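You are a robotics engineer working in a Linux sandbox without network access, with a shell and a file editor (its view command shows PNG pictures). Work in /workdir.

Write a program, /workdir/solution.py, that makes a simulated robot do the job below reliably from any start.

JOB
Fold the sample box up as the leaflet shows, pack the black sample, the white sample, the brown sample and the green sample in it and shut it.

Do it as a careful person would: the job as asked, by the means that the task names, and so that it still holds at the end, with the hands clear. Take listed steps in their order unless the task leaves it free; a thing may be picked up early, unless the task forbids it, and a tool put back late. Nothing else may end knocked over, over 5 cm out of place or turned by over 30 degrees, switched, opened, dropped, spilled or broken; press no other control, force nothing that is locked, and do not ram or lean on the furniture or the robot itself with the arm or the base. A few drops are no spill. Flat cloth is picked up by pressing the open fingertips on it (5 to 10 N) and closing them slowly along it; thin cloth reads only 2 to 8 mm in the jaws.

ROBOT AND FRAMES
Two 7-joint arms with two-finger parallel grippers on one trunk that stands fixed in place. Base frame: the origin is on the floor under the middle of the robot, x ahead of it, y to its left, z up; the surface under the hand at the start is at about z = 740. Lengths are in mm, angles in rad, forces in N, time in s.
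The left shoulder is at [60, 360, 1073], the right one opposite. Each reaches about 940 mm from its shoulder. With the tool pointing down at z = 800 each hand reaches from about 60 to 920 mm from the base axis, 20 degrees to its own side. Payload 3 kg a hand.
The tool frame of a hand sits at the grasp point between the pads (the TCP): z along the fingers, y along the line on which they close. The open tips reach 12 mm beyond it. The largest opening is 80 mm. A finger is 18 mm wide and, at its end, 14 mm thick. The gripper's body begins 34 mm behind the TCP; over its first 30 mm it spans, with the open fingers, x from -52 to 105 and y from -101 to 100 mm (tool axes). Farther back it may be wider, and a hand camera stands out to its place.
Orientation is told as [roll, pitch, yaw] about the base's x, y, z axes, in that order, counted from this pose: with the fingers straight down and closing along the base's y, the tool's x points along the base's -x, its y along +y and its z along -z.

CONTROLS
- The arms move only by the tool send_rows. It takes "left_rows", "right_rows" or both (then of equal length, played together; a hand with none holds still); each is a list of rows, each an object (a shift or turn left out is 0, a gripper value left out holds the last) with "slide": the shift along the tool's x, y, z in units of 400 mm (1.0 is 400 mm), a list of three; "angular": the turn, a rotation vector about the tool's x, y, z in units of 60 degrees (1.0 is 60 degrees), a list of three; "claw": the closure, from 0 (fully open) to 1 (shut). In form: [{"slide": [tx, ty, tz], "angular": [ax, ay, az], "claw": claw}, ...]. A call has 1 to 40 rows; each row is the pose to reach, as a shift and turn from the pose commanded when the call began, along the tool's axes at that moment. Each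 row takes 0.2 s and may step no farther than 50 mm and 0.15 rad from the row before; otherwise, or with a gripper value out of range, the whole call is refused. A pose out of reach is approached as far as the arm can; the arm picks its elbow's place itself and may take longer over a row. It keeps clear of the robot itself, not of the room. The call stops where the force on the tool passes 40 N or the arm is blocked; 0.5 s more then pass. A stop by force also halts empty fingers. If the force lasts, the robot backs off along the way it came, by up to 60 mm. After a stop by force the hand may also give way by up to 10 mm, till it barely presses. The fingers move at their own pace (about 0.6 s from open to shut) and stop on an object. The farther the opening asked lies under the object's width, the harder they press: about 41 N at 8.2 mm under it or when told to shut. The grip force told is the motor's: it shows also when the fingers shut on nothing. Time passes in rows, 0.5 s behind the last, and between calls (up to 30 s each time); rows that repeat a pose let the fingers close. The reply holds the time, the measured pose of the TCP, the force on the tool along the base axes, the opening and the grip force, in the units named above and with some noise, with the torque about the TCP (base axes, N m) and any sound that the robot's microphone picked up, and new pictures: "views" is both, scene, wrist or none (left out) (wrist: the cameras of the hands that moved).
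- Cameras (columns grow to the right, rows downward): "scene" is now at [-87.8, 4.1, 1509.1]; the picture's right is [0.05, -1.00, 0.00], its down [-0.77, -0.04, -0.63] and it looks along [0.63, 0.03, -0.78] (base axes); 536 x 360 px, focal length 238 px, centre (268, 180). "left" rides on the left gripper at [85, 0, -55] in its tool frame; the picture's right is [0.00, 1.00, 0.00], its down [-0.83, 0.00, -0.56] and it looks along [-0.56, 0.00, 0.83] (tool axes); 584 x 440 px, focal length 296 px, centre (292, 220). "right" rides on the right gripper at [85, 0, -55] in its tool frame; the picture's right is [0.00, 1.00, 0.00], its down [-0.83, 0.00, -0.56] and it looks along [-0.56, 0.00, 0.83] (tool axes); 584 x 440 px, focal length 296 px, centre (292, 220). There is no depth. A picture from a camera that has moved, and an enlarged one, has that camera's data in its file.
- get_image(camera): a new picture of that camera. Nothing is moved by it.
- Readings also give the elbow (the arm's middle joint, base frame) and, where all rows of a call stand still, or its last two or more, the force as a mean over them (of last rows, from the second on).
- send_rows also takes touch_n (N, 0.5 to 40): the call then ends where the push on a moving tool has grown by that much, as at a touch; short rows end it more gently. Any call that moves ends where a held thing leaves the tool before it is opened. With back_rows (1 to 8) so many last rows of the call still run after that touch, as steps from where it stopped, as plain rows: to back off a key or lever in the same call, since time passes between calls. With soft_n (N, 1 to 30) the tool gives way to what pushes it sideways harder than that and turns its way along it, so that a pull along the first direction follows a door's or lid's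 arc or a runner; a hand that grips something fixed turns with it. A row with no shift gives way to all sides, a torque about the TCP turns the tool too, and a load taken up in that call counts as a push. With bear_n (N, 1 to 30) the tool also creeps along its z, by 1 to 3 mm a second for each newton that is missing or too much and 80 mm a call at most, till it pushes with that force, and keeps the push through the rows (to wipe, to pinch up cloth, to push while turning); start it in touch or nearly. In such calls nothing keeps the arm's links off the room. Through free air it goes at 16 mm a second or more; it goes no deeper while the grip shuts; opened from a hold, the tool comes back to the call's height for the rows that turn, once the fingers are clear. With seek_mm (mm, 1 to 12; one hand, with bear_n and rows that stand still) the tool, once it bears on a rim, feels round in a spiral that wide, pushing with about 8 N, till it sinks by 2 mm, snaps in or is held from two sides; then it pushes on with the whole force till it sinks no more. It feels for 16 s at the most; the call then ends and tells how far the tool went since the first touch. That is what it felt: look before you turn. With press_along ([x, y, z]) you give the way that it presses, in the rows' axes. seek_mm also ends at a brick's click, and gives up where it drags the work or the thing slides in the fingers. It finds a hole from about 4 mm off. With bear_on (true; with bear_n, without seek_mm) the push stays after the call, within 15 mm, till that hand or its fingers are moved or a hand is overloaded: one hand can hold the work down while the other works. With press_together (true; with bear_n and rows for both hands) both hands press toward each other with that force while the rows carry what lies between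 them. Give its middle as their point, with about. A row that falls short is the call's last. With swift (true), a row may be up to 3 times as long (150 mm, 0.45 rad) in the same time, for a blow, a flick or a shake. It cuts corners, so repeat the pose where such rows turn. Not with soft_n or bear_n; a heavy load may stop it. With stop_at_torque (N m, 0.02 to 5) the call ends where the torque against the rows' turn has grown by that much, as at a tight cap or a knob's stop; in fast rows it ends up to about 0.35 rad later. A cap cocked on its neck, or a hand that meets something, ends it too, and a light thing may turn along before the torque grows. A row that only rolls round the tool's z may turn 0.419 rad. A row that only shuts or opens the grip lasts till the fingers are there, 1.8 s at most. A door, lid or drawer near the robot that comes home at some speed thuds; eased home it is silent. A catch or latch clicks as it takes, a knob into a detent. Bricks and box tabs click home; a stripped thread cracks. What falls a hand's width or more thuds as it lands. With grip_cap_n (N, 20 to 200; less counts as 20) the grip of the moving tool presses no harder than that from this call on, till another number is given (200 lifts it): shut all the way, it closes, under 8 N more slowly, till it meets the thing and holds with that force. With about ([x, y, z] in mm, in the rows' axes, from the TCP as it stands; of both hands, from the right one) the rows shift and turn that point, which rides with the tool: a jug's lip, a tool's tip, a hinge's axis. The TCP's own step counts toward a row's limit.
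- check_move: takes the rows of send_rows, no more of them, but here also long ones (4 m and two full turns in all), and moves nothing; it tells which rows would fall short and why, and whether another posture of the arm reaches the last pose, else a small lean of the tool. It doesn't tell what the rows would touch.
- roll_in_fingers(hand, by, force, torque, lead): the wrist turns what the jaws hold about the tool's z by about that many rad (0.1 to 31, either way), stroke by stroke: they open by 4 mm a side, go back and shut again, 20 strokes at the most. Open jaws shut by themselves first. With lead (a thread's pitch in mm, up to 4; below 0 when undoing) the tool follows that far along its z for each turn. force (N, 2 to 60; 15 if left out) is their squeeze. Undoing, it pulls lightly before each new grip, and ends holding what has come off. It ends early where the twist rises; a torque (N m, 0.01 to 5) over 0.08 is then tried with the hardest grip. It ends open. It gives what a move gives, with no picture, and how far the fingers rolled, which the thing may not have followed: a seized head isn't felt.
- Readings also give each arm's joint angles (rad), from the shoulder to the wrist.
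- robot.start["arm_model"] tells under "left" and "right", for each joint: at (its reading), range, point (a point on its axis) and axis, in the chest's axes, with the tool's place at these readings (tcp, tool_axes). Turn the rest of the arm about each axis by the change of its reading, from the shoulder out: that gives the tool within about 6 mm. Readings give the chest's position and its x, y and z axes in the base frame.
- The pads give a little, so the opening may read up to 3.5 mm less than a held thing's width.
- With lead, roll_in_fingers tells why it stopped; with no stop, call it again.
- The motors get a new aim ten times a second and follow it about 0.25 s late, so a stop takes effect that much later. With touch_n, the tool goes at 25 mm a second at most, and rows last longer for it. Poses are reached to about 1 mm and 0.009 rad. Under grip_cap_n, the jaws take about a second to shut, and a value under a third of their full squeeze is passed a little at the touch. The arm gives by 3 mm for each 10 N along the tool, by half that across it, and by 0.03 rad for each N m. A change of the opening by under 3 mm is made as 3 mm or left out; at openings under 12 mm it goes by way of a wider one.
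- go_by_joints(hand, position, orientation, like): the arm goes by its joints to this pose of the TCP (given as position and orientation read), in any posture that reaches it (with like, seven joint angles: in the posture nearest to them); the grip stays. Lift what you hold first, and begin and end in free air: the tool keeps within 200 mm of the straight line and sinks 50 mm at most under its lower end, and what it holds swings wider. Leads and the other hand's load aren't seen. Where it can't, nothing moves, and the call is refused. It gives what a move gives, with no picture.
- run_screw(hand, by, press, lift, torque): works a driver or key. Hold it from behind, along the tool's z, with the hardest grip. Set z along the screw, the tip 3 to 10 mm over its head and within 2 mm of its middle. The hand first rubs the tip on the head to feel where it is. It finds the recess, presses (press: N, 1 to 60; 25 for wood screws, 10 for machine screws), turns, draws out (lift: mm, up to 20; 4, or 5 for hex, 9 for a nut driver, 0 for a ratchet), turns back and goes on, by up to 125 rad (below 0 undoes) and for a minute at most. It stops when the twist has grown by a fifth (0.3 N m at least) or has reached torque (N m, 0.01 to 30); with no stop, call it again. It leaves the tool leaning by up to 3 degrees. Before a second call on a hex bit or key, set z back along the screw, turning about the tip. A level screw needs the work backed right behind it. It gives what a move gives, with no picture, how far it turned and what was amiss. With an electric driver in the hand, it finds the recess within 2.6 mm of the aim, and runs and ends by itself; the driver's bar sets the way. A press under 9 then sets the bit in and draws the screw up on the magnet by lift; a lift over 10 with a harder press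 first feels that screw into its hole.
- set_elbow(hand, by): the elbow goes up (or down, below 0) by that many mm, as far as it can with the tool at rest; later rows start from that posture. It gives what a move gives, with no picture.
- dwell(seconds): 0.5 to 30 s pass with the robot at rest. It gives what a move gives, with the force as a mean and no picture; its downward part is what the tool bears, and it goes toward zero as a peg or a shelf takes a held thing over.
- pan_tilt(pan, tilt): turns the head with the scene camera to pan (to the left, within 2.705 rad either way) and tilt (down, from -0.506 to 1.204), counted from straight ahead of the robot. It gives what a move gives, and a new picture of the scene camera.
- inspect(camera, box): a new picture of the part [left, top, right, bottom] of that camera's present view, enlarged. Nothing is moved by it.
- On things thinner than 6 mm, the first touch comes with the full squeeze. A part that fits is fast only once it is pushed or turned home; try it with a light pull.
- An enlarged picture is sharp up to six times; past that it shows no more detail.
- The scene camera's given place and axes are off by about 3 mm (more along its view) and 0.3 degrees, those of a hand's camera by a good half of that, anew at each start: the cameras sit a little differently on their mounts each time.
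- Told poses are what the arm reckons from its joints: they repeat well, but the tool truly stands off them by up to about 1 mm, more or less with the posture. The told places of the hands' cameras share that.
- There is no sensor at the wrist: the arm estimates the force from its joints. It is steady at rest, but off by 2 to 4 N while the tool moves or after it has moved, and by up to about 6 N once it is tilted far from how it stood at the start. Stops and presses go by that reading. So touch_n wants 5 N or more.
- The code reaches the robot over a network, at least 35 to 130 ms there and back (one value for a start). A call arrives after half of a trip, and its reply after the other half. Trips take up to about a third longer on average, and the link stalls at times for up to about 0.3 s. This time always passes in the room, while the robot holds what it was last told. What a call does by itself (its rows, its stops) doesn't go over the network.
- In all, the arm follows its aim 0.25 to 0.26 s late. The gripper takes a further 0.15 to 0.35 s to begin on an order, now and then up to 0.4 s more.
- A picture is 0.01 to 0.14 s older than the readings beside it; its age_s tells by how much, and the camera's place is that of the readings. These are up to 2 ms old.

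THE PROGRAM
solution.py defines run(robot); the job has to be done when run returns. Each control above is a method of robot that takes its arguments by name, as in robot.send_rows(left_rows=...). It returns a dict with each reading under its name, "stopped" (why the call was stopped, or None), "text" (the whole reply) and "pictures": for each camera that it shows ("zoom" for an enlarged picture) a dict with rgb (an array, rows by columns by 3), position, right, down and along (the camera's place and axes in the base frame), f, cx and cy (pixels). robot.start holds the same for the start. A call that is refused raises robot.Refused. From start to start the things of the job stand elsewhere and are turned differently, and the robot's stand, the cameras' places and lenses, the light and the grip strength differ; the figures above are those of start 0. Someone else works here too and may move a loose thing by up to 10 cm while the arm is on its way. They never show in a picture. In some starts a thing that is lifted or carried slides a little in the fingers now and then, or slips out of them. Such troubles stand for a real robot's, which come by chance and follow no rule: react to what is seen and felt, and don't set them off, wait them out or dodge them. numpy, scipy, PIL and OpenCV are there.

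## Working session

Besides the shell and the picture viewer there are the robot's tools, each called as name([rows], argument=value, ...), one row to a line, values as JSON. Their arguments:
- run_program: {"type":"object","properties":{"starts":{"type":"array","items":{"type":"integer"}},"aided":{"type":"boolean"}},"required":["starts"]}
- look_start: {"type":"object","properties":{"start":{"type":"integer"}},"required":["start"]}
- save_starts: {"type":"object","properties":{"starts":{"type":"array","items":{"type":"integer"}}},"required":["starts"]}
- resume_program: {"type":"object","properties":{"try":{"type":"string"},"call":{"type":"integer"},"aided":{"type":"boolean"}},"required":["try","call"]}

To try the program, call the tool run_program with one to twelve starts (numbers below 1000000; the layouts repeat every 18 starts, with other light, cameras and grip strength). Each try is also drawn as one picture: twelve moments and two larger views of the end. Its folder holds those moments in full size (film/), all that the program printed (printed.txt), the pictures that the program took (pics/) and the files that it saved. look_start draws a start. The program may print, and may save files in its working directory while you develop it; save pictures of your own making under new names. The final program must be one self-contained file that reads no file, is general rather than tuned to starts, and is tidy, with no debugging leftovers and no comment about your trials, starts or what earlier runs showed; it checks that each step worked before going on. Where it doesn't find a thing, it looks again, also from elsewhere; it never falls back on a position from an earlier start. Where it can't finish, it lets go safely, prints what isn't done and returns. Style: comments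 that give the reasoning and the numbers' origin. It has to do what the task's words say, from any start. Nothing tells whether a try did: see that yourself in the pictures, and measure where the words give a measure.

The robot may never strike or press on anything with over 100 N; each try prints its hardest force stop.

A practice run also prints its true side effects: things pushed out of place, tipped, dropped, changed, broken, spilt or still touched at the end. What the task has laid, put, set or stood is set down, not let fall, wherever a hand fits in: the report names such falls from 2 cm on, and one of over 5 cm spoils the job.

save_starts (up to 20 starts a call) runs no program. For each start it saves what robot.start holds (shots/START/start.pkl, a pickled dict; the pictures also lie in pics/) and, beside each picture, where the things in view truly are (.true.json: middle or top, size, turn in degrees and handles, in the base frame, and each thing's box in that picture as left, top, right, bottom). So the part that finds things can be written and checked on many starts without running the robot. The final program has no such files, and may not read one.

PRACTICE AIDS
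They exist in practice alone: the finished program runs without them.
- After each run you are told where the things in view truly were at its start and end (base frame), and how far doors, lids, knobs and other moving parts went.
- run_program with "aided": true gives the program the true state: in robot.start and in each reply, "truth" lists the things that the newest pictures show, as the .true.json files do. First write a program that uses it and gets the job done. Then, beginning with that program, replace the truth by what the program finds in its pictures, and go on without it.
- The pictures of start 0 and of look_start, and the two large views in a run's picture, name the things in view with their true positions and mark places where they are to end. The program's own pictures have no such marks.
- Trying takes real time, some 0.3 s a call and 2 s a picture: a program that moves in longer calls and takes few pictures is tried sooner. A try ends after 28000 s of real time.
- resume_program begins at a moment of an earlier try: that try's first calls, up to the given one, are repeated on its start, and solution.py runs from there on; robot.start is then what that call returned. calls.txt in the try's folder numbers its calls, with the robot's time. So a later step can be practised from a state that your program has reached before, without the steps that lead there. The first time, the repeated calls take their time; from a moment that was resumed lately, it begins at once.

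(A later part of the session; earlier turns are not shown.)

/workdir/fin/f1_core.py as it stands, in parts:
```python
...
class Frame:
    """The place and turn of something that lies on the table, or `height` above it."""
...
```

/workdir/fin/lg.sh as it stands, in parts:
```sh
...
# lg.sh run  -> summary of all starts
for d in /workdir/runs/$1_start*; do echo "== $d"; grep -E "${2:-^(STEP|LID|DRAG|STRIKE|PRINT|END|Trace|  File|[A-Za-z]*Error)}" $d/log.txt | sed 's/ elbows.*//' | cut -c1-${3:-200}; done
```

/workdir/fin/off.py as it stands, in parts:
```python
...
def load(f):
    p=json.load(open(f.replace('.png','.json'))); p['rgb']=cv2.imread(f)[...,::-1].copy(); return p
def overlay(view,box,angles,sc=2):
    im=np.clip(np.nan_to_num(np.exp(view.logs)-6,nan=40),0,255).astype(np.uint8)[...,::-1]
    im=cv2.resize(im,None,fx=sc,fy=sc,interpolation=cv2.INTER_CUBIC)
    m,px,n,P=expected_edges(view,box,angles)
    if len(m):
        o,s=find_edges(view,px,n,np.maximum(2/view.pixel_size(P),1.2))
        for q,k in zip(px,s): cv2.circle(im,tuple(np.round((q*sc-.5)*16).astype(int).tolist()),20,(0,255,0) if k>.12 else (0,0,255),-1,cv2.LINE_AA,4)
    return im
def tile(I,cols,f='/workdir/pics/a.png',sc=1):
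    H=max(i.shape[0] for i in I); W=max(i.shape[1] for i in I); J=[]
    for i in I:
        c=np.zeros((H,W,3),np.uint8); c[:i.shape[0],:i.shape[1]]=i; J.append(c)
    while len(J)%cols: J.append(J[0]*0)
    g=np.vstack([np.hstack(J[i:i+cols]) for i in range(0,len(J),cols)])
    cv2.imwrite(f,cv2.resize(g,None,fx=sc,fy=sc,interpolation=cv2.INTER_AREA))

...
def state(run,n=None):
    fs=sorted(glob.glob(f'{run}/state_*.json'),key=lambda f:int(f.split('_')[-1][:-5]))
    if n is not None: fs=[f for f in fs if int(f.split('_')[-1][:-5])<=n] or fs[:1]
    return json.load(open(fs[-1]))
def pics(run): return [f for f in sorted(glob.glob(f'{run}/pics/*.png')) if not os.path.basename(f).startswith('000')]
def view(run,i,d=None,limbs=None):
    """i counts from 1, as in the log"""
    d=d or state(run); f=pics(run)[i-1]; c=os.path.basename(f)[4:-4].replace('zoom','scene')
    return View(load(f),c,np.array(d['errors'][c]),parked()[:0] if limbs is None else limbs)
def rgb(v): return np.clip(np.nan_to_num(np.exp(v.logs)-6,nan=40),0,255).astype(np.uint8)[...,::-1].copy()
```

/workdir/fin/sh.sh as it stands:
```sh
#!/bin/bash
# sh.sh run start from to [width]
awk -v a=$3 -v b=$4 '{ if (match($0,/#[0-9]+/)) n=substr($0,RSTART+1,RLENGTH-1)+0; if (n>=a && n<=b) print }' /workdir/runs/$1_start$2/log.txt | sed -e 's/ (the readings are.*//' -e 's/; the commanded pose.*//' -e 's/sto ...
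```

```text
truly, at the end (base frame, mm): sample box middle [445.0, 189.0, 741.0], turned -96.0 degrees; sample middle [430.0, 232.0, 753.0], turned 84.0 degrees; sample box inside top [446.0, 189.0, 743.0], turned -96.0 degrees; sample middle [422.0, 151.0, 753.0], turned 84.0 degrees; sample middle [498.0, 224.0, 753.0], turned 84.0 degrees; sample middle [488.0, 142.0, 753.0], turned 84.0 degrees; sample box left side middle [456.0, 290.0, 763.0], turned to 89.5 degrees (shut 90.0, open 0.0); sample box left lid wing middle [458.0, 286.0, 764.0], turned to 87.4 degrees (shut 90.0, open 0.0); sample box left back ear middle [531.0, 257.0, 763.0], turned to 90.0 degrees (shut 90.0, open 0.0); sample box wall top middle [367.0, 198.0, 785.0], turned to 80.3 degrees (shut 90.0, open 0.0); sample box inner wall middle [370.0, 197.0, 765.0], turned to 98.7 degrees (shut 90.0, open 0.0); sample box front wall middle [363.0, 198.0, 763.0], turned to 89.4 degrees (shut 90.0, open 0.0); sample box lid flap middle [378.0, 197.0, 760.0], turned to 101.1 degrees (shut 90.0, open 0.0); sample box lid middle [449.0, 189.0, 781.0], turned to 92.2 degrees (shut 90.0, open 0.0); sample box back wall middle [526.0, 180.0, 763.0], turned to 90.6 degrees (shut 90.0, open 0.0)
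truly, parts that move: sample box left front ear turns from 90 (shut) to 0 (open) degrees: -0 at the start, -23.3 to 149.1 on the way, 89.5 at the end; sample box left side turns from 90 (shut) to 0 (open) degrees: 0 at the start, 0 to 144.3 on the way, 89.5 at the end; sample box front wall turns from 90 (shut) to 0 (open) degrees: -0 at the start, -0 to 91.1 on the way, 89.4 at the end; sample box wall top turns from 90 (shut) to 0 (open) degrees: -0 at the start, -0 to 98.4 on the way, 80.3 at the end; sample box inner wall turns from 90 (shut) to 0 (open) degrees: 0 at the start, 0 to 109.3 on the way, 98.7 at the end; sample box left back ear turns from 90 (shut) to 0 (open) degrees: 0 at the start, -23.3 to 149.4 on the way, 90 at the end; sample box back wall turns from 90 (shut) to 0 (open) degrees: -0 at the start, -0.9 to 90.6 on the way, 90.6 at the end; sample box right front ear turns from 90 (shut) to 0 (open) degrees: -0 at the start, -18.2 to 151.4 on the way, 89.5 at the end

start 49: the program ran to its end; ended at 699 s after 409 calls; force stops 0; side effects: sample was let fall 2 cm into its place; picture: runs/069_start49/film.png
truly, at the start (base frame, mm): sample box middle [498.0, 56.0, 741.0], turned -88.0 degrees; sample middle [594.0, -215.0, 762.0], turned 83.0 degrees; sample box inside top [500.0, 56.0, 743.0], turned -88.0 degrees; sample middle [517.0, -201.0, 762.0], turned 76.0 degrees; sample middle [441.0, -187.0, 762.0], turned 78.0 degrees; sample middle [364.0, -173.0, 762.0], turned 85.0 degrees; sample box left side middle [493.0, 179.0, 741.0], turned to 0.0 degrees (shut 90.0, open 0.0); sample box left back ear middle [595.0, 183.0, 741.0], turned to 0.0 degrees (shut 90.0, open 0.0); sample box left front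 ear middle [387.0, 174.0, 741.0], turned to -0.0 degrees (shut 90.0, open 0.0); sample board middle [479.0, -194.0, 746.0], turned 80.0 degrees; sample box back wall middle [601.0, 61.0, 741.0], turned to -0.0 degrees (shut 90.0, open 0.0); sample box front wall middle [395.0, 52.0, 741.0], turned to -0.0 degrees (shut 90.0, open 0.0); sample box wall top middle [370.0, 50.0, 741.0], turned to -0.0 degrees (shut 90.0, open 0.0); sample box left lid wing middle [697.0, 178.0, 741.0], turned to 0.0 degrees (shut 90.0, open 0.0); sample box inner wall middle [346.0, 49.0, 741.0], turned to 0.0 degrees (shut 90.0, open 0.0); sample box lid middle [699.0, 65.0, 741.0], turned to 0.0 degrees (shut 90.0, open 0.0)
truly, at the end (base frame, mm): sample box middle [405.0, 3.0, 741.0], turned -94.0 degrees; sample middle [388.0, 41.0, 753.0], turned 85.0 degrees; sample box inside top [407.0, 3.0, 743.0], turned -94.0 degrees; sample middle [449.0, -138.0, 750.0], turned 86.0 degrees; sample middle [433.0, -224.0, 762.0], turned 85.0 degrees; sample middle [356.0, -215.0, 762.0], turned 90.0 degrees; box leaflet middle [757.0, 466.0, 873.0], turned -100.0 degrees; sample board middle [472.0, -225.0, 746.0], turned 85.0 degrees
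truly, parts that move: sample box left side turns from 90 (shut) to 0 (open) degrees: 0 at the start, 0 to 143.3 on the way, 90.6 at the end; sample box left back ear turns from 90 (shut) to 0 (open) degrees: 0 at the start, -20.4 to 147.8 on the way, 86.6 at the end; sample box left front ear turns from 90 (shut) to 0 (open) degrees: -0 at the start, -20.5 to 148.6 on the way, 89.6 at the end; sample box back wall turns from 90 (shut) to 0 (open) degrees: -0 at the start, -1 to -0 on the way, 0 at the end; sample box front wall turns from 90 (shut) to 0 (open) degrees: -0 at the start, -0 to 91.2 on the way, 89.4 at the end; sample box wall top turns from 90 (shut) to 0 (open) degrees: -0 at the start, -0 to 98.2 on the way, 80.6 at the end; sample box left lid wing turns from 90 (shut) to 0 (open) degrees: 0 at the start, 0 to 99.6 on the way, 56.3 at the end; sample box inner wall turns from 90 (shut) to 0 (open) degrees: 0 at the start, 0 to 110.5 on the way, 98.3 at the end
Trouble with the white sample: stopped in row 7 (right hand): the held thing left the tool; the commanded pose is now the measured one
Trouble with the white sample: the left hand met something on its way
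Trouble with the white sample: it is not to be seen
Trouble with the white sample: it is not to be seen
Trouble with the white sample: it is not to be seen

start 50: the program ran to its end; ended at 858 s after 478 calls; force stops 0; side effects: none; picture: runs/069_start50/film.png
truly, at the start (base frame, mm): sample box middle [504.0, 33.0, 741.0], turned -96.0 degrees; sample middle [448.0, -222.0, 762.0], turned -91.0 degrees; sample box inside top [505.0, 33.0, 743.0], turned -96.0 degrees; sample middle [526.0, -227.0, 762.0], turned -98.0 degrees; sample middle [604.0, -233.0, 762.0], turned -96.0 degrees; sample middle [681.0, -239.0, 762.0], turned -89.0 degrees; sample box left side middle [516.0, 156.0, 741.0], turned to 0.0 degrees (shut 90.0, open 0.0); sample box back wall middle [606.0, 23.0, 741.0], turned to -0.0 degrees (shut 90.0, open 0.0); sample box front wall middle [401.0, 44.0, 741.0], turned to -0.0 degrees (shut 90.0, open 0.0); sample box left back ear middle [618.0, 145.0, 741.0], turned to 0.0 degrees (shut 90.0, open 0.0); sample box wall top middle [376.0, 46.0, 741.0], turned to -0.0 degrees (shut 90.0, open 0.0); sample box left front ear middle [411.0, 166.0, 741.0], turned to 0.0 degrees (shut 90.0, open 0.0); sample box right side middle [491.0, -89.0, 741.0], turned to 0.0 degrees (shut 90.0, open 0.0); sample box inner wall middle [352.0, 49.0, 741.0], turned to -0.0 degrees (shut 90.0, open 0.0); sample box right back ear middle [593.0, -100.0, 741.0], turned to 0.0 degrees (shut 90.0, open 0.0); sample box lid middle [704.0, 13.0, 741.0], turned to 0.0 degrees (shut 90.0, open 0.0)
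truly, at the end (base frame, mm): sample box middle [481.0, 69.0, 741.0], turned -102.0 degrees; sample middle [470.0, 112.0, 753.0], turned -101.0 degrees; sample box inside top [483.0, 68.0, 743.0], turned -102.0 degrees; sample middle [453.0, 32.0, 753.0], turned -102.0 degrees; sample middle [536.0, 100.0, 753.0], turned -102.0 degrees; sample middle [519.0, 19.0, 753.0], turned -103.0 degrees; sample board middle [565.0, -230.0, 746.0], turned -94.0 degrees; sample box left side middle [502.0, 168.0, 763.0], turned to 90.0 degrees (shut 90.0, open 0.0); sample box left lid wing middle [503.0, 164.0, 764.0], turned to 87.5 degrees (shut 90.0, open 0.0)
truly, parts that move: sample box left side turns from 90 (shut) to 0 (open) degrees: 0 at the start, 0 to 142.7 on the way, 90 at the end; sample box back wall turns from 90 (shut) to 0 (open) degrees: -0 at the start, -1.6 to 90.6 on the way, 90.6 at the end; sample box front wall turns from 90 (shut) to 0 (open) degrees: -0 at the start, -0 to 90.7 on the way, 89.4 at the end; sample box left back ear turns from 90 (shut) to 0 (open) degrees: 0 at the start, -18.8 to 148.8 on the way, 90 at the end; sample box wall top turns from 90 (shut) to 0 (open) degrees: -0 at the start, -0.3 to 98.5 on the way, 81.1 at the end; sample box left front ear turns from 90 (shut) to 0 (open) degrees: 0 at the start, -18.8 to 148.7 on the way, 89.6 at the end; sample box right side turns from 90 (shut) to 0 (open) degrees: 0 at the start, 0 to 142.6 on the way, 88.7 at the end; sample box inner wall turns from 90 (shut) to 0 (open) degrees: -0 at the start, -0.1 to 107.5 on the way, 97.8 at the end
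Trouble with the front wall: the tabs did not click
```

```bash
cd /workdir/fin; grep -h LID ../runs/069*/log.txt; for s in 38 45 46 49; do echo == $s; grep -nE "^(PRINT|END)" ../runs/069_start$s/log.txt | cut -c1-110|head -8; done; ./sh.sh 069 38 392 425 200 | cut -c1-150; ./sh.sh 069 49 352 409 200 | cut -c1-190
```

```text
LID {90: 0.15, 66: 0.02, 62: 0.02, 75: 0.01} seen 0.39
LID {90: 0.75, 91: 0.25, 89: 0.2, 75: 0.07} seen 0.37
LID {90: 0.8, 89: 0.41, 91: 0.4, 63: 0.07} seen 0.73
LID {90: 0.95, 89: 0.26, 91: 0.26, 77: 0.08} seen 0.62
LID {90: 0.88, 91: 0.22, 89: 0.15, 72: 0.05} seen 0.62
LID {90: 0.88, 89: 0.37, 91: 0.36, 76: 0.07} seen 0.68
LID {90: 0.93, 89: 0.25, 91: 0.19, 76: 0.06} seen 0.66
== 38
302:PRINT #350 Trouble with the black sample: the box is not to be seen in the shape that it should have
319:PRINT #373 Trouble with the black sample: the box is not to be seen in the shape that it should have
336:PRINT #396 Trouble with the black sample: the box is not to be seen in the shape that it should have
353:PRINT #419 Trouble with the black sample: the box is not to be seen in the shape that it should have
370:PRINT #442 Trouble with the black sample: the box is not to be seen in the shape that it should have
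371:PRINT stopped the black sample failed five times
375:END #445 t=736 real=855 ['flap', 'front wall', 'left ears', 'left side', 'left wing', 'right ears', 'right
== 45
341:PRINT #395 Trouble with the green sample: the fingers met something beside it
350:PRINT #406 Trouble with the green sample: the fingers met something beside it
360:PRINT #418 Trouble with the green sample: the fingers met something beside it
369:PRINT #429 Trouble with the green sample: the fingers met something beside it
379:PRINT #441 Trouble with the green sample: the fingers met something beside it
380:PRINT stopped the green sample failed five times
383:END #443 t=774 real=874 ['black sample', 'brown sample', 'flap', 'front wall', 'left ears', 'left side', '
== 46
164:PRINT #190 Trouble with the front wall: the tabs did not click
389:PRINT #448 Trouble with the green sample: the fingers met something beside it
398:PRINT #459 Trouble with the green sample: the fingers met something beside it
406:PRINT #469 Trouble with the green sample: a hand cannot reach its place
416:PRINT #478 Trouble with the green sample: the fingers met something beside it
425:PRINT #487 Trouble with the green sample: the fingers met something beside it
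426:PRINT stopped the green sample failed five times
429:END #489 t=840 real=937 ['black sample', 'brown sample', 'flap', 'front wall', 'left ears', 'left side', '
== 49
310:PRINT #357 Trouble with the white sample: stopped in row 7 (right hand): the held thing left the tool; the
322:PRINT #374 Trouble with the white sample: the left hand met something on its way
341:PRINT #397 Trouble with the white sample: it is not to be seen
345:PRINT #403 Trouble with the white sample: it is not to be seen
349:PRINT #409 Trouble with the white sample: it is not to be seen
350:PRINT stopped the white sample failed five times
351:END #409 t=695 real=814 ['black sample', 'flap', 'front wall', 'left ears', 'left side', 'left wing', 'rig
 LOOK #393 p110 share (0.55,0.54,0.50) (446.0,32.3,-81.0) err (1.0,-1.7,-0.0) fw 88/89, wt 80/80, iw 99/99, flap 101/102, ls 88/89, lfe 90/90, lbe 87/
  #394 664 8  R(170.8,-135.5,70.1) F(0,-1,-2) w45.0  
  #395 668 12 {touch_n: 6} R(170.7,-135.8,25.1) F(-0,-3,1) w45.0 STOP row 12 (right hand): changed by as much as was asked
  #396 669 3  R(170.7,-135.8,25.1) F(-0,-2,-0) w62.0  
PRINT #396 Trouble with the black sample: the box is not to be seen in the shape that it should have
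  #397 671 4  R(170.4,-135.5,90.3) F(0,-2,-1) w62.0  
  #398 674 14  R(578.4,-138.4,188.9) F(1,-0,1) w0.0  
  #399 677 go_by  {hand: right} L(-528.2,37.3,189.7) F(2,0,1) w0.0 R(578.1,-137.6,190.3) F(-1,-2,-1) w0.0  
 LOOK #400 p111 share (0.74) (445.8,32.4,-81.0) err (0.8,-1.6,-0.0) fw 88/89, wt 80/80, iw 99/99, flap 101/102, ls 88/89, lfe 90/90, lbe 87/86, lw 55/
 AROUND p113 leaflet (755,544,-108) (756,551,-109) board (452,-140,-86) edge (238,100,0) samples bl(339,-154,-81) wh(418,-144,-89) br(495,-138,-85) gr
STEP #404 t=677 black sample [right] room 29
  #405 681 10  R(171.2,-132.4,149.4) F(0,-2,-2) w62.5  
  #407 683 3  R(170.7,-133.9,61.9) F(-1,-0,-0) w62.5  
  #408 685 8 {touch_n: 10} R(171.2,-133.9,26.2) F(1,-2,-0) w62.5  
  #409 687 3 {grip_cap_n: 200} R(171.2,-133.9,26.2) F(1,-2,-0) w45.0  
  #410 688 3  R(170.0,-133.7,70.2) F(-1,-2,-3) w45.0  
  #411 691 8  R(-35.7,-16.3,68.9) F(0,-2,-2) w45.0  
 LOOK #416 p119 share (0.58,0.50,0.50) (445.8,32.4,-81.0) err (0.8,-1.6,-0.0) fw 88/89, wt 80/80, iw 99/99, flap 101/102, ls 88/89, lfe 90/90, lbe 87/
  #417 694 8  R(170.5,-134.9,70.4) F(-0,-2,-2) w45.0  
  #418 698 12 {touch_n: 6} R(171.2,-134.1,26.0) F(1,-2,-3) w45.0 STOP row 12 (right hand): changed by as much as was asked
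  #419 699 3  R(170.8,-134.3,25.8) F(1,-2,-1) w62.0  
PRINT #419 Trouble with the black sample: the box is not to be seen in the shape that it should have
  #420 701 4  R(170.9,-133.9,90.4) F(-1,-2,-2) w62.0  
  #421 704 14  R(578.4,-138.7,188.9) F(-0,-1,-0) w0.0  
  #422 707 go_by  {hand: right} L(-528.0,37.3,189.8) F(1,1,0) w0.0 R(578.0,-137.8,190.3) F(-0,-2,-1) w0.0  
 LOOK #423 p120 share (0.74) (445.9,32.3,-81.0) err (0.9,-1.7,-0.0) fw 88/89, wt 80/80, iw 99/99, flap 101/102, ls 88/89, lfe 90/90, lbe 87/86, lw 55/
 AROUND p122 leaflet (755,544,-108) (756,551,-109) board (452,-140,-86) edge (238,100,0) samples bl(340,-153,-83) wh(418,-144,-89) br(495,-138,-85) gr
  #353 639 3  R(223.8,80.5,64.0) F(-1,-1,0) w61.6  
  #354 641 8 {touch_n: 10} R(224.1,80.2,28.5) F(0,-1,2) w61.6  
  #355 643 3 {grip_cap_n: 200} R(224.1,80.2,28.5) F(0,-1,2) w44.8  
  #356 644 3  R(224.2,80.2,72.4) F(2,-0,-2) w44.8  
  #357 646 8  R(62.7,-3.5,73.0) F(1,1,-0) w24.7 STOP row 7 (right hand): the held thing left the tool
PRINT #357 Trouble with the white sample: row 7 (right hand): the held thing left the tool
  #358 648 3  R(62.3,-3.4,73.1) F(0,1,-0) w30.0  
  #359 649 1  R(63.0,-3.4,89.7) F(2,0,-0) w30.0  
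  #360 653 14  R(559.0,-102.6,190.2) F(1,-1,-0) w0.0  
  #361 654 go_by  {hand: right} L(-542.1,96.1,189.6) F(-1,1,-1) w0.0 R(560.3,-104.0,190.0) F(2,-0,-1) w0.0  
 LOOK #364 p95 share (0.30,0.83) (393.3,32.4,-77.0) err (0.3,-0.6,0.0) fw 89/89, wt 80/81, iw 99/98, flap 100/101, ls 89/90, lfe 90/90, lbe 89/87, lw 56/56, rs 88/89, rfe 90/90, rbe 89/87, r
 AROUND p98 leaflet (761,462,-100) (757,466,-100) board (476,-196,78) edge (285,100,0) samples br(439,-189,80) gr(365,-174,85) (1,1)
DRAG #369 left (-102,10,32) (393,32,-77) -> (403,2,-95)
  #370 662 14  L(-101.4,10.8,90.6) F(-1,0,-0) w30.0  
 LOOK #372 p100 share (0.89) (393.5,32.3,-77.0) err (0.5,-0.7,-0.0) fw 89/89, wt 80/81, iw 99/98, flap 100/101, ls 89/90, lfe 90/90, lbe 89/87, lw 56/56, rs 88/89, rfe 90/90, rbe 89/87, rw 5
  #373 663 2  L(-102.3,10.6,62.5) F(-2,1,1) w30.0  
  #374 665 6 {touch_n: 12} L(-101.5,10.5,35.3) F(-1,-0,1) w30.0 STOP row 6 (left hand): changed by as much as was asked
PRINT #374 Trouble with the white sample: the left hand met something on its way
  #375 666 3  L(-101.6,9.7,90.0) F(-1,1,-1) w30.0  
  #376 671 14  L(-512.5,124.4,190.1) F(-1,0,-1) w0.0  
  #377 673 go_by  {hand: left} L(-512.8,124.6,189.9) F(-0,1,-1) w0.0 R(578.8,-126.8,190.1) F(1,-1,1) w0.0  
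 LOOK #378 p101 share (0.84) (393.3,32.4,-77.0) err (0.3,-0.6,0.0) fw 89/89, wt 80/81, iw 99/98, flap 100/101, ls 89/90, lfe 90/90, lbe 89/87, lw 56/56, rs 88/89, rfe 90/90, rbe 89/87, rw 58
 AROUND p104 leaflet (761,460,-99) (757,466,-100) board (476,-196,78) edge (285,100,0) samples br(439,-190,80) gr(364,-174,86) (1,1)
DRAG #383 left (-102,10,32) (393,32,-77) -> (403,2,-95)
  #384 679 14  L(-102.5,8.7,92.0) F(-0,1,0) w30.0  
 LOOK #386 p106 share (0.89) (393.6,32.4,-77.0) err (0.6,-0.6,0.0) fw 89/89, wt 80/81, iw 99/98, flap 100/101, ls 89/90, lfe 90/90, lbe 89/87, lw 56/56, rs 88/89, rfe 90/90, rbe 89/87, rw 58
  #387 681 2  L(-102.7,8.6,63.6) F(-1,1,1) w30.0  
  #388 683 6 {touch_n: 12} L(-102.1,9.2,34.8) F(-1,3,5) w30.0  
  #389 685 3 {grip_cap_n: 20} L(-102.4,8.6,33.8) F(-1,1,-1) w3.0  
  #390 688 7  L(-63.2,42.9,33.7) F(-3,3,-1) w3.0  
  #391 689 3 {grip_cap_n: 200} L(-101.3,8.3,33.9) F(-1,-1,-1) w30.0  
  #392 690 3  L(-101.6,8.5,91.2) F(-1,0,-1) w30.0  
  #393 694 14  L(-555.7,-51.9,189.9) F(-2,-0,-2) w0.0  
  #394 695 go_by  {hand: left} L(-555.5,-51.8,189.7) F(-1,0,-0) w0.0 R(560.8,45.6,190.1) F(2,-0,1) w0.0  
 LOOK #395 p107 share (0.87) (405.7,2.6,-93.9) err (0.7,-0.4,0.1) fw 89/89, wt 80/81, iw 99/98, flap 100/101, ls 89/90, lfe 90/90, lbe 89/87, lw 56/56, rs 89/89, rfe 90/90, rbe 89/87, rw 58/
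STEP #397 t=695 white sample [right] room 21
PRINT #397 Trouble with the white sample: it is not to be seen
 LOOK #398 p108 share (0.89) (405.6,2.6,-93.9) err (0.6,-0.4,0.1) fw 89/89, wt 80/81, iw 99/98, flap 100/101, ls 89/90, lfe 90/90, lbe 89/87, lw 56/56, rs 89/89, rfe 90/90, rbe 89/87, rw 58/
 AROUND p111 leaflet (761,462,-100) (757,466,-100) board (475,-234,84) edge (285,100,0) samples br(432,-224,85) gr(356,-216,91) (1,1)
STEP #403 t=695 white sample [right] room 23
PRINT #403 Trouble with the white sample: it is not to be seen
 LOOK #404 p112 share (0.89) (405.6,2.6,-93.9) err (0.6,-0.4,0.1) fw 89/89, wt 80/81, iw 99/98, flap 100/101, ls 89/90, lfe 90/90, lbe 89/87, lw 56/56, rs 89/89, rfe 90/90, rbe 89/87, rw 58/
 AROUND p115 leaflet (761,462,-100) (757,466,-100) board (471,-222,88) edge (285,100,0) samples br(432,-224,85) gr(356,-216,91) (1,1)
STEP #409 t=695 white sample [right] room 23
PRINT #409 Trouble with the white sample: it is not to be seen
PRINT stopped the white sample failed five times
END #409 t=695 real=814 [black sample, flap, front wall, left ears, left side, left wing, right ears, right side, right wing]
```

```bash
cd /workdir/fin; cat > /tmp/a.py <<'E'
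import sys; sys.path.insert(0,'/workdir/fin')
from off import *
I=[]
run='/workdir/runs/069_start38'; d=state(run); box=Frame(*d['box']); A=d['angles']
for i in (115,120):
    v=view(run,i,d); I.append(overlay(v,box,A,1))
run='/workdir/runs/069_start49'; d=state(run)
for i in (95,97,107):
    v=view(run,i,d); I.append(rgb(v))
run='/workdir/runs/069_start45'; d=state(run)
v=view(run,len(pics(run)),d); I.append(rgb(v))
tile(I,3,sc=1.2)
E
python3 /tmp/a.py;  ./sh.sh 069 45 384 406 200 | cut -c1-170;  ./sh.sh 069 46 436 470 200 | cut -c1-170
```

```text
  #384 697 4  R(-36.0,48.4,89.7) F(1,3,-0) w49.0  
  #385 702 18  R(577.3,-221.5,188.8) F(-1,1,0) w0.0  
  #386 703 go_by  {hand: right} L(-496.5,103.0,189.5) F(-1,0,-1) w0.0 R(576.0,-224.0,189.7) F(-1,1,0) w0.0  
 LOOK #387 p99 share (0.78) (446.4,55.1,-73.1) err (-0.6,-0.9,-0.1) fw 90/89, wt 80/81, iw 99/98, flap 103/103, ls 87/89, lfe 90/90, lbe 90/89, lw 57/58, rs 85/89, rfe 90
 AROUND p101 leaflet (751,540,-101) (750,543,-101) board (660,-128,-116) edge (281,105,1) samples gr(753,-178,-110) (21)
STEP #391 t=703 green sample [right] room 10
  #392 707 12  R(306.4,227.3,150.1) F(-1,1,-1) w62.1  
  #394 708 3  R(305.4,227.2,62.2) F(-1,0,-0) w62.1  
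  #395 710 8 {touch_n: 10} R(306.7,228.4,45.0) F(0,2,1) w62.1 STOP row 7 (right hand): changed by as much as was asked
PRINT #395 Trouble with the green sample: the fingers met something beside it
  #396 712 3  R(306.6,227.5,89.4) F(-1,3,-0) w62.1  
  #397 717 17  R(576.5,-223.8,189.7) F(-2,4,-2) w0.0  
 LOOK #398 p103 share (0.79) (446.4,55.3,-73.1) err (-0.6,-0.7,-0.1) fw 90/89, wt 80/81, iw 99/98, flap 103/103, ls 87/89, lfe 90/90, lbe 90/89, lw 57/58, rs 85/89, rfe 9
 AROUND p105 leaflet (751,540,-101) (750,543,-101) board (660,-128,-116) edge (281,105,1) samples gr(753,-178,-110) (21)
STEP #402 t=717 green sample [right] room 10
  #403 720 12  R(307.0,227.9,150.0) F(1,1,0) w62.3  
  #405 722 3  R(307.4,227.3,61.9) F(-2,-0,1) w62.3  
  #406 724 8 {touch_n: 10} R(306.8,228.2,45.1) F(1,-1,4) w62.3 STOP row 6 (right hand): changed by as much as was asked
PRINT #406 Trouble with the green sample: the fingers met something beside it
  #436 760 3  R(-36.5,48.4,19.4) F(-0,-0,-1) w49.7  
  #437 762 4  R(-36.5,48.3,89.8) F(0,0,-2) w49.7  
  #438 768 23  R(715.9,-22.2,190.1) F(1,-0,-2) w0.0  
  #439 770 go_by  {hand: right} L(-401.3,-69.3,190.1) F(2,-1,-0) w0.0 R(717.6,-21.6,189.8) F(-1,1,-1) w0.0  
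 LOOK #440 p111 share (0.84) (451.6,155.7,-92.4) err (-0.4,-0.3,-0.4) fw 89/90, wt 80/79, iw 99/100, flap 100/100, ls 88/90, lfe 90/90, lbe 88/87, lw 57/57, rs 81/89, rfe
 AROUND p113 leaflet (804,542,-77) (801,545,-78) board (704,-92,-96) edge (339,100,0) samples gr(811,-104,-95) (21)
STEP #444 t=770 green sample [right] room 26
  #445 774 14  R(241.0,370.5,149.5) F(0,-0,-1) w62.3  
  #447 776 3  R(240.4,368.8,61.4) F(1,0,-1) w62.3  
  #448 778 8 {touch_n: 10} R(239.9,369.7,43.8) F(0,0,-1) w62.3 STOP row 7 (right hand): changed by as much as was asked
PRINT #448 Trouble with the green sample: the fingers met something beside it
  #449 780 3  R(241.0,368.8,89.7) F(1,-1,-2) w62.3  
  #450 784 18  R(719.6,-19.6,192.7) F(1,-1,-2) w0.0  
 LOOK #451 p115 share (0.83) (451.5,155.7,-92.4) err (-0.5,-0.3,-0.4) fw 89/90, wt 80/79, iw 99/100, flap 100/100, ls 88/90, lfe 90/90, lbe 88/87, lw 57/57, rs 81/89, rfe
 AROUND p117 leaflet (804,542,-77) (801,545,-78) board (704,-92,-96) edge (339,100,0) samples gr(812,-104,-95) (21)
STEP #455 t=784 green sample [right] room 26
  #456 789 14  R(241.4,371.1,150.1) F(-1,1,-2) w62.4  
  #458 791 3  R(240.8,369.1,61.8) F(2,-1,-1) w62.4  
  #459 793 8 {touch_n: 10} R(240.5,369.6,44.2) F(2,-0,1) w62.4 STOP row 7 (right hand): changed by as much as was asked
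PRINT #459 Trouble with the green sample: the fingers met something beside it
  #460 794 3  R(240.4,368.9,89.8) F(-0,-1,-0) w62.4  
  #461 799 18  R(718.6,-20.1,192.1) F(0,0,-1) w0.0  
 LOOK #462 p119 share (0.83) (451.6,155.7,-92.4) err (-0.4,-0.3,-0.4) fw 89/90, wt 80/79, iw 99/100, flap 100/100, ls 88/90, lfe 90/90, lbe 88/87, lw 57/57, rs 81/89, rfe
 AROUND p121 leaflet (804,542,-78) (801,545,-78) board (704,-92,-96) edge (339,100,0) samples gr(813,-104,-93) (21)
STEP #466 t=799 green sample [right] room 27
  #467 804 14  R(239.1,371.2,149.1) F(1,0,-1) w62.1  
  #469 806 1  R(240.8,380.9,149.5) F(0,-1,-2) w62.1  right hand out of reach, (row 1: the arm is stretched; short by 12.0 mm and 0.035 rad)
PRINT #469 Trouble with the green sample: a hand cannot reach its place
STRIKE #469 green sample [right] (452,156,-92)
  #470 812 19  R(715.2,-21.6,190.6) F(0,0,-2) w0.0  
```

View /workdir/pics/a.png

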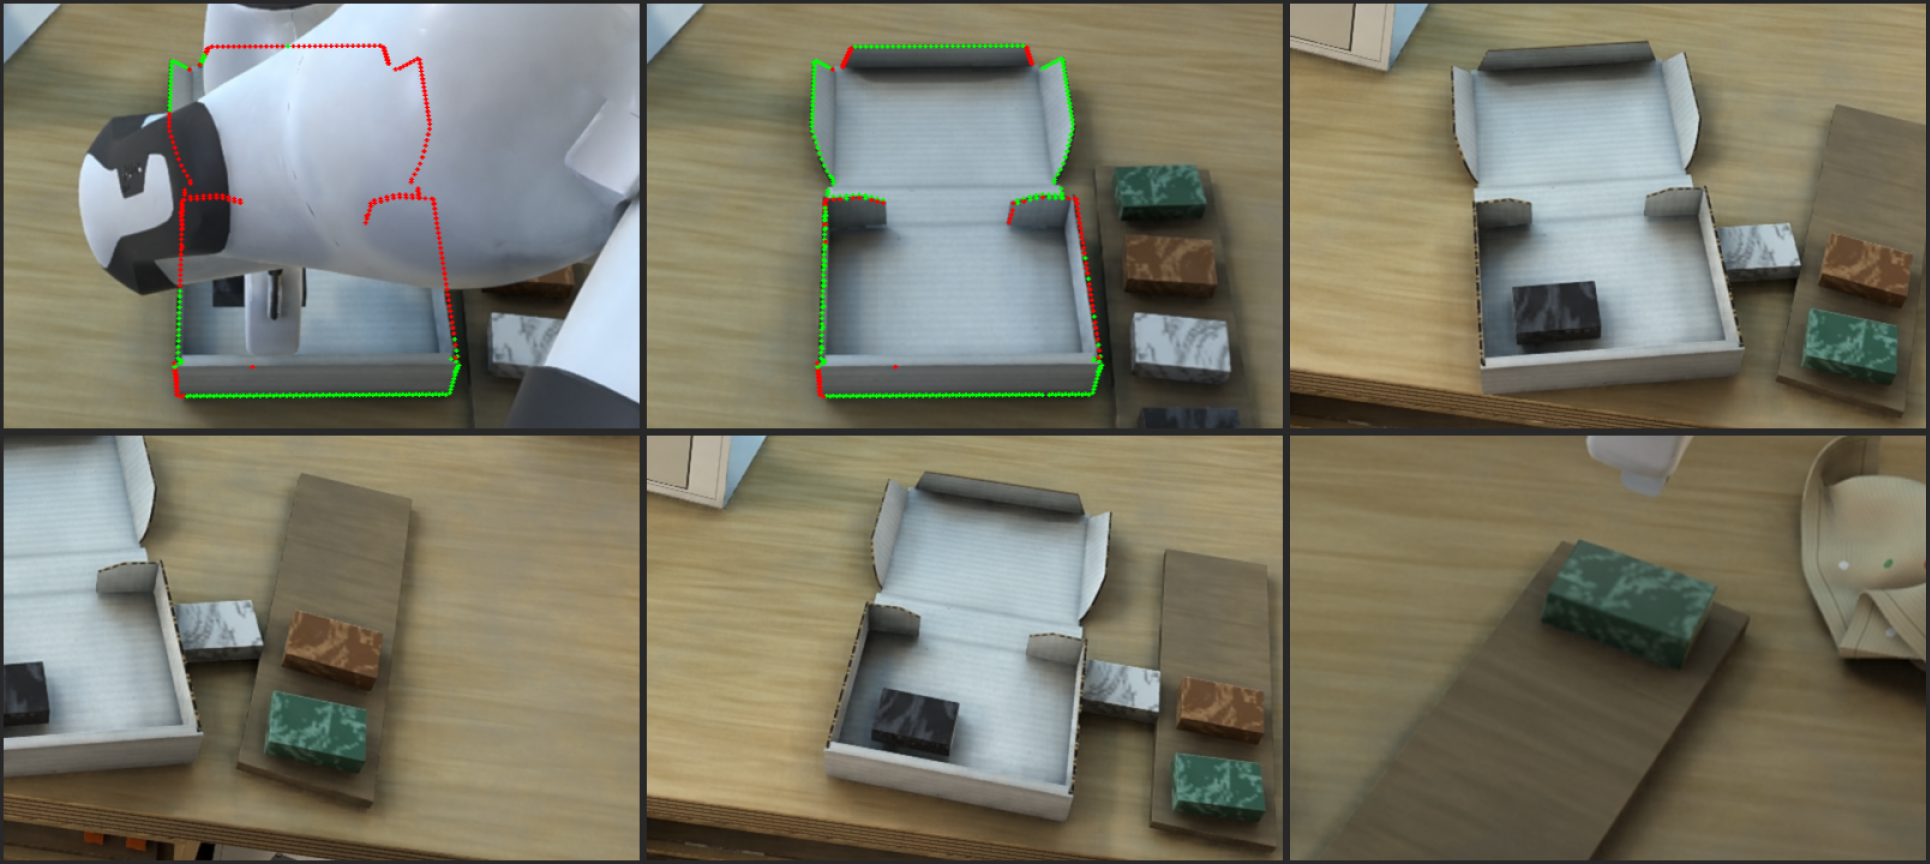

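```bash
cd /workdir/fin; ./sh.sh 069 49 326 352 200 | cut -c1-130; ls ../runs/069_start49 | tr '\n' ' ' | sed 's/state_[0-9]*.json//g'; tail -c 900 ../runs/069_start49/printed.txt; python3 -c "
import json,glob
print(list(json.load(open(sorted(glob.glob('/workdir/runs/069_start49/pics/*.json'))[50])).keys()))"; sed -n '355,362p' ../runs/069_start49/calls.txt | cut -c1-200; grep -c "left the tool" ../runs/06[59]*/log.txt | tr '\n' ' '
```

```text
  #326 606 go_by  {hand: left} L(-542.1,96.7,189.6) F(-1,0,-1) w0.0 R(560.0,-104.5,189.9) F(1,-1,0) w0.0  
 LOOK #327 p84 share (0.85) (402.4,9.3,-79.7) err (0.4,-0.7,0.3) fw 89/89, wt 80/81, iw 99/98, flap 100/101, ls 89/90, lfe 90/90, 
 AROUND p86 leaflet (761,462,-100) (757,466,-100) board (480,-196,80) edge (285,100,0) samples bl(593,-216,82) wh(517,-201,75) br(
STEP #331 t=606 black sample [right] room 19
  #332 610 9  R(262.3,146.7,150.1) F(1,-2,1) w61.9  
  #334 611 3  R(262.0,146.6,62.1) F(-1,-1,1) w61.9  
  #335 614 8 {touch_n: 10} R(261.2,146.9,26.9) F(1,-1,1) w61.9  
  #336 616 3 {grip_cap_n: 200} R(261.2,146.8,27.1) F(2,-1,2) w44.8  
  #337 617 3  R(260.6,146.2,71.3) F(2,1,-1) w44.8  
  #338 620 12  R(-34.5,-20.8,70.4) F(3,-0,-0) w44.8  
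 LOOK #339 p88 share (0.76) (402.8,9.4,-79.6) err (0.8,-0.6,0.4) fw 89/89, wt 80/81, iw 99/98, flap 100/101, ls 89/90, lfe 90/90, 
  #340 623 7 {touch_n: 6} R(-34.4,-20.7,41.4) F(-1,-0,-2) w44.8  
  #341 625 9 {touch_n: 6} R(-35.9,-20.1,17.9) F(1,0,1) w44.8 STOP row 9 (right hand): changed by as much as was asked
  #342 627 3  R(-35.9,-20.2,17.9) F(0,1,1) w49.8  
  #343 628 4  R(-35.8,-20.0,90.1) F(1,-0,-0) w49.8  
  #344 633 18  R(559.3,-103.0,191.8) F(1,1,-0) w0.0  
  #345 634 go_by  {hand: right} L(-542.3,96.6,189.7) F(-0,0,-1) w0.0 R(559.3,-105.4,190.0) F(2,1,0) w0.0  
 LOOK #346 p89 share (0.84) (402.5,9.6,-79.7) err (0.5,-1.4,0.3) fw 89/89, wt 80/81, iw 99/98, flap 100/101, ls 89/90, lfe 90/90, 
 AROUND p91 leaflet (761,462,-100) (757,466,-100) board (480,-200,76) edge (285,100,0) samples wh(517,-201,74) br(440,-188,77) gr(
STEP #350 t=634 white sample [right] room 19
  #351 638 9  R(224.5,79.4,151.8) F(1,0,1) w61.6  
calls.txt film film.png joints.txt log.txt pics printed.txt solution.py               Trouble with the white sample: stopped in row 7 (right hand): the held thing left the tool; the commanded pose is now the measured one
Trouble with the white sample: the left hand met something on its way
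Trouble with the white sample: it is not to be seen
Trouble with the white sample: it is not to be seen
Trouble with the white sample: it is not to be seen
['position', 'right', 'down', 'along', 'f', 'cx', 'cy', 'age_s']
355 642.9 s send_rows
356 644.1 s send_rows
357 646.1 s send_rows
358 647.7 s send_rows
359 648.6 s send_rows
360 652.8 s send_rows
361 654.5 s go_by_joints
362 654.6 s inspect
../runs/065_start18/log.txt:1 ../runs/065_start19/log.txt:1 ../runs/065_start23/log.txt:3 ../runs/065_start25/log.txt:1 ../runs/065_start27/log.txt:0 ../runs/065_start29/log.txt:1 ../runs/065_start30/log.txt:1 ../runs/065_start35/log.txt:0 ../runs/069_start38/log.txt:2 ../runs/069_start39/log.txt:2 ../runs/069_start40/log.txt:1 ../runs/069_start41/log.txt:0 ../runs/069_start42/log.txt:3 ../runs/069_start43/log.txt:0 ../runs/069_start44/log.txt:2 ../runs/069_start45/log.txt:0 ../runs/069_start46/log.txt:3 ../runs/069_start47/log.txt:1 ../runs/069_start49/log.txt:3 ../runs/069_start50/log.txt:0 
```

```bash
cd /workdir/fin; for s in 42 43 46 50; do echo "== $s"; n=$(grep -m1 -E "^STEP.*front wall" ../runs/069_start$s/log.txt | sed 's/STEP #\([0-9]*\).*/\1/'); ./sh.sh 069 $s $n $((n+38)) 150 | awk 'NR==1 || NR>13' | sed 's/{touch_n: 32}//; s/{grip_cap_n: 200}//; s/(right hand): the held thing//' | cut -c1-125; done
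```

```text
== 42
STEP #153 t=318 front wall [left, right] room 27
  #168 342 3  L(-23.8,-205.1,12.9) F(-3,-8,-0) w39.3 pin26  
  #169 345 12  L(-24.0,-186.5,64.6) F(-2,-3,-3) w39.9 pin29  
  #170 348 9  L(-23.3,-212.0,20.6) F(-1,-2,2) w39.9 pin30  
 LOOK #172 p50 share (0.86) (572.3,158.2,-96.5) err (-0.7,0.2,-0.5) fw 6/0, wt nan/-0, iw nan/0, ls 82/82, lfe 85/86, lbe 88/
  #173 356 38  L(-23.7,-96.1,59.5) F(-0,-4,-2) w39.9 pin28  
 LOOK #175 p52 share (0.80) (575.0,158.6,-96.4) err (2.0,-0.4,-0.4) fw 74/0, wt nan/-0, iw nan/0, ls 82/82, lfe 85/86, lbe 88
  #176 359 9  L(-23.0,-74.2,47.5) F(-1,-2,2) w39.9 pin28  
  #177 361 9  L(-23.8,-65.6,33.2) F(-2,-2,-1) w37.0 pin28  
  #178 363 4  L(-23.4,-66.8,29.3) F(-2,-2,-0) w33.0 pin28  
  #179 364 3  L(-23.4,-69.2,25.9) F(-2,-1,-1) w29.0 pin28  
  #180 365 3  L(-23.1,-70.9,24.1) F(-2,-1,-0) w25.0 pin28  
  #181 367 4  R(61.4,37.2,21.9) F(0,-1,-2) w0.0  
  #182 368 2  R(58.0,41.2,17.8) F(-1,1,-0) w0.0  
  #183 369 2  L(-22.7,-72.6,24.6) F(0,-0,-0) w0.0  
  #184 370 2  L(-23.3,-84.4,24.1) F(-3,-0,1) w0.0  
  #185 371 2  L(-23.2,-84.1,23.7) F(-2,-1,-1) w0.0  
  #186 372 2  L(-23.7,-82.4,23.7) F(-2,-3,-2) w0.0  
  #187 373 4  L(-23.6,-82.5,23.8) F(-2,-3,-2) w30.0  
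  #188 375 5  L(-24.0,-83.6,109.6) F(1,-0,-3) w30.0  
PRINT #188 Trouble with the front wall: the tabs did not click
  #189 376 4  R(58.3,40.8,90.3) F(-1,0,-0) w0.0  
  #190 382 22  L(-379.4,-217.9,189.7) F(-1,-3,-1) w0.0 R(734.1,-94.9,189.7) F(-1,1,0) w0.0  
  #191 385 go_by  {hand: left} L(-379.7,-219.4,190.1) F(0,-1,-2) w0.0 R(733.9,-94.5,189.8) F(-1,1,-1) w0.0  
== 43
STEP #179 t=360 front wall [right, left] room 23
  #194 386 1  R(23.3,-209.1,13.3) F(1,0,1) w40.0 pin26  
  #195 388 3  R(23.3,-204.1,13.0) F(-0,-1,1) w40.0 pin26  
  #196 389 2  R(22.9,-203.2,13.4) F(-1,-3,1) w39.7 pin29  
  #197 390 2  R(22.8,-202.7,13.4) F(2,-6,3) w39.4 pin29  
  #198 392 12  R(23.4,-183.7,64.5) F(1,-0,0) w40.0 pin29  
  #199 395 9  R(22.9,-209.9,20.4) F(0,0,3) w40.0 pin29  
 LOOK #201 p55 share (0.88) (562.1,155.9,-86.5) err (-2.9,2.9,-0.5) fw 6/0, wt nan/-0, iw nan/0, ls 82/80, lfe 83/85, lbe 88/
  #202 403 37  R(23.5,-96.6,60.4) F(-1,1,0) w40.0 pin29  
 LOOK #204 p57 share (0.98) (562.5,155.1,-86.0) err (-2.5,2.1,-0.0) fw 74/0, wt nan/-0, iw nan/0, ls 82/80, lfe 83/85, lbe 88
  #205 406 8  R(23.8,-74.6,47.6) F(-0,-1,0) w40.0 pin28  
  #206 408 9  R(23.2,-65.4,34.2) F(0,-1,2) w37.1 pin28  
  #207 410 4  R(23.5,-67.4,30.1) F(1,-0,3) w33.1 pin28  
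  #208 411 3  R(23.6,-69.3,26.5) F(0,-1,2) w29.0 pin28  
  #209 412 3  R(23.5,-71.1,25.2) F(-1,-0,1) w24.9 pin28  
  #210 413 4  L(-59.1,41.1,24.7) F(1,0,-2) w0.0  
  #211 415 3  L(-57.6,41.9,16.7) F(0,-1,-1) w0.0  
  #212 416 2  R(23.5,-72.6,25.5) F(-1,-0,2) w0.0  
  #213 417 2  R(23.9,-85.3,24.8) F(-1,0,1) w0.0  
  #214 418 2  R(23.1,-84.6,25.2) F(-1,-1,1) w0.0  
  #215 419 2  R(22.4,-83.5,24.8) F(-0,0,2) w0.0  
  #216 420 4  R(23.8,-83.3,24.6) F(-1,-1,1) w29.9  
  #217 422 5  R(24.1,-83.3,110.7) F(-1,-0,1) w29.9  
PRINT #217 Trouble with the front wall: the tabs did not click
== 46
STEP #155 t=304 front wall [right, left] room 20
  #170 328 3  R(24.4,-205.7,13.2) F(2,-6,0) w39.4 pin26  
  #171 331 12  R(24.4,-186.9,65.2) F(0,-2,-1) w40.0 pin26  
  #172 333 9  R(24.3,-213.0,20.3) F(0,-0,-0) w40.0 pin28  
 LOOK #174 p50 share (0.93) (572.0,160.8,-87.9) err (0.0,0.8,-0.9) fw 6/2, wt nan/-0, iw nan/-0, ls 82/82, lfe 85/85, lbe 88/
  #175 342 38  R(24.5,-96.6,59.2) F(-1,-2,-1) w40.0 pin28  
 LOOK #177 p52 share (0.96) (572.3,159.9,-87.4) err (0.3,-0.1,-0.4) fw 74/2, wt nan/-0, iw nan/-0, ls 82/82, lfe 85/85, lbe 8
  #178 344 8  R(24.2,-74.4,47.5) F(-1,-1,0) w40.0 pin28  
  #179 346 9  R(24.8,-65.6,34.1) F(-0,-1,-2) w37.0 pin28  
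  #180 348 4  R(23.9,-67.9,28.9) F(-0,-0,-1) w33.0 pin28  
  #181 349 3  R(24.2,-69.6,25.8) F(1,0,-1) w29.0 pin28  
  #182 350 3  R(24.0,-71.9,24.0) F(0,-0,-1) w25.0 pin28  
  #183 351 4  L(-58.9,41.1,25.8) F(0,-0,-0) w0.0  
  #184 352 3  L(-57.8,41.8,17.2) F(-1,-1,0) w0.0  
  #185 354 2  R(23.8,-72.3,25.1) F(-1,-1,-2) w0.0  
  #186 355 2  R(24.0,-84.4,24.2) F(-0,-1,-2) w0.0  
  #187 356 2  R(24.0,-84.0,24.1) F(0,-1,-1) w0.0  
  #188 357 2  R(24.5,-83.8,23.9) F(0,-1,-1) w0.0  
  #189 359 4  R(24.5,-83.8,23.9) F(0,-1,-1) w30.0  
  #190 360 5  R(23.7,-83.5,109.2) F(-0,-0,-1) w30.0  
PRINT #190 Trouble with the front wall: the tabs did not click
  #191 362 4  L(-57.7,42.0,90.3) F(-1,-1,-0) w0.0  
  #192 368 25  L(-406.2,-155.4,191.2) F(2,-0,-1) w0.0 R(711.8,-204.2,188.6) F(0,-1,0) w0.0  
 LOOK #193 p53 share (0.89) (570.2,159.6,-87.3) err (-0.8,-0.4,-0.3) wt nan/-0, iw nan/-0, ls 82/82, lfe 85/85, lbe 88/87, rs
 AROUND p55 leaflet (804,542,-77) (801,545,-78) board (708,-88,-98) edge (339,100,0) samples bl(601,-71,-95) wh(677,-83,-103)
== 50
STEP #154 t=306 front wall [left, right] room 18
  #169 330 3  L(-24.2,-205.3,12.6) F(-1,-4,1) w39.6 pin26  
  #170 331 2  L(-24.3,-204.8,12.6) F(-1,-7,1) w39.3 pin26  
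  #171 334 12  L(-24.4,-185.9,64.8) F(-1,-2,-0) w39.9 pin28  
  #172 337 9  L(-23.2,-211.3,19.8) F(-1,-1,1) w39.9 pin28  
 LOOK #174 p50 share (0.94) (505.9,34.6,-95.3) err (-2.1,-0.4,0.7) fw 6/0, wt nan/-0, iw nan/-0, ls 82/82, lfe 87/87, lbe 88/
  #175 345 37  L(-23.0,-96.2,59.4) F(0,-1,-1) w39.9 pin28  
 LOOK #177 p52 share (0.90) (506.0,34.9,-95.3) err (-2.0,-0.1,0.7) fw 74/0, wt nan/-0, iw nan/-0, ls 82/82, lfe 87/87, lbe 88
  #178 348 8  L(-23.2,-74.5,47.4) F(0,-0,2) w39.9 pin29  
  #179 350 9  L(-23.2,-64.7,33.5) F(0,1,1) w36.9 pin28  
  #180 352 4  L(-22.9,-67.4,29.1) F(0,1,2) w33.0 pin28  
  #181 353 3  L(-22.7,-69.1,26.1) F(-0,1,1) w29.1 pin28  
  #182 354 3  L(-22.8,-70.4,24.2) F(0,1,1) w24.9 pin28  
  #183 355 4  R(59.6,39.6,25.7) F(-0,-1,-2) w0.0  
  #184 356 3  R(58.2,42.1,17.4) F(1,-0,-2) w0.0  
  #185 358 2  L(-22.9,-72.2,25.2) F(1,0,0) w0.0  
  #186 359 2  L(-22.9,-84.3,23.7) F(0,0,-0) w0.0  
  #187 360 2  L(-22.9,-84.2,24.0) F(0,1,-1) w0.0  
  #188 361 2  L(-23.3,-82.7,24.4) F(0,0,-0) w0.0  
  #189 363 4  L(-23.1,-83.0,24.4) F(1,-0,0) w30.0  
  #190 364 5  L(-23.3,-83.1,109.6) F(1,-0,-1) w30.0  
PRINT #190 Trouble with the front wall: the tabs did not click
  #191 366 4  R(58.2,41.5,89.5) F(-2,-0,-4) w0.0  
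  #192 371 19  L(-512.2,-153.6,190.1) F(-1,1,0) w0.0 R(601.1,-49.8,191.0) F(-1,1,-1) w0.0  
```

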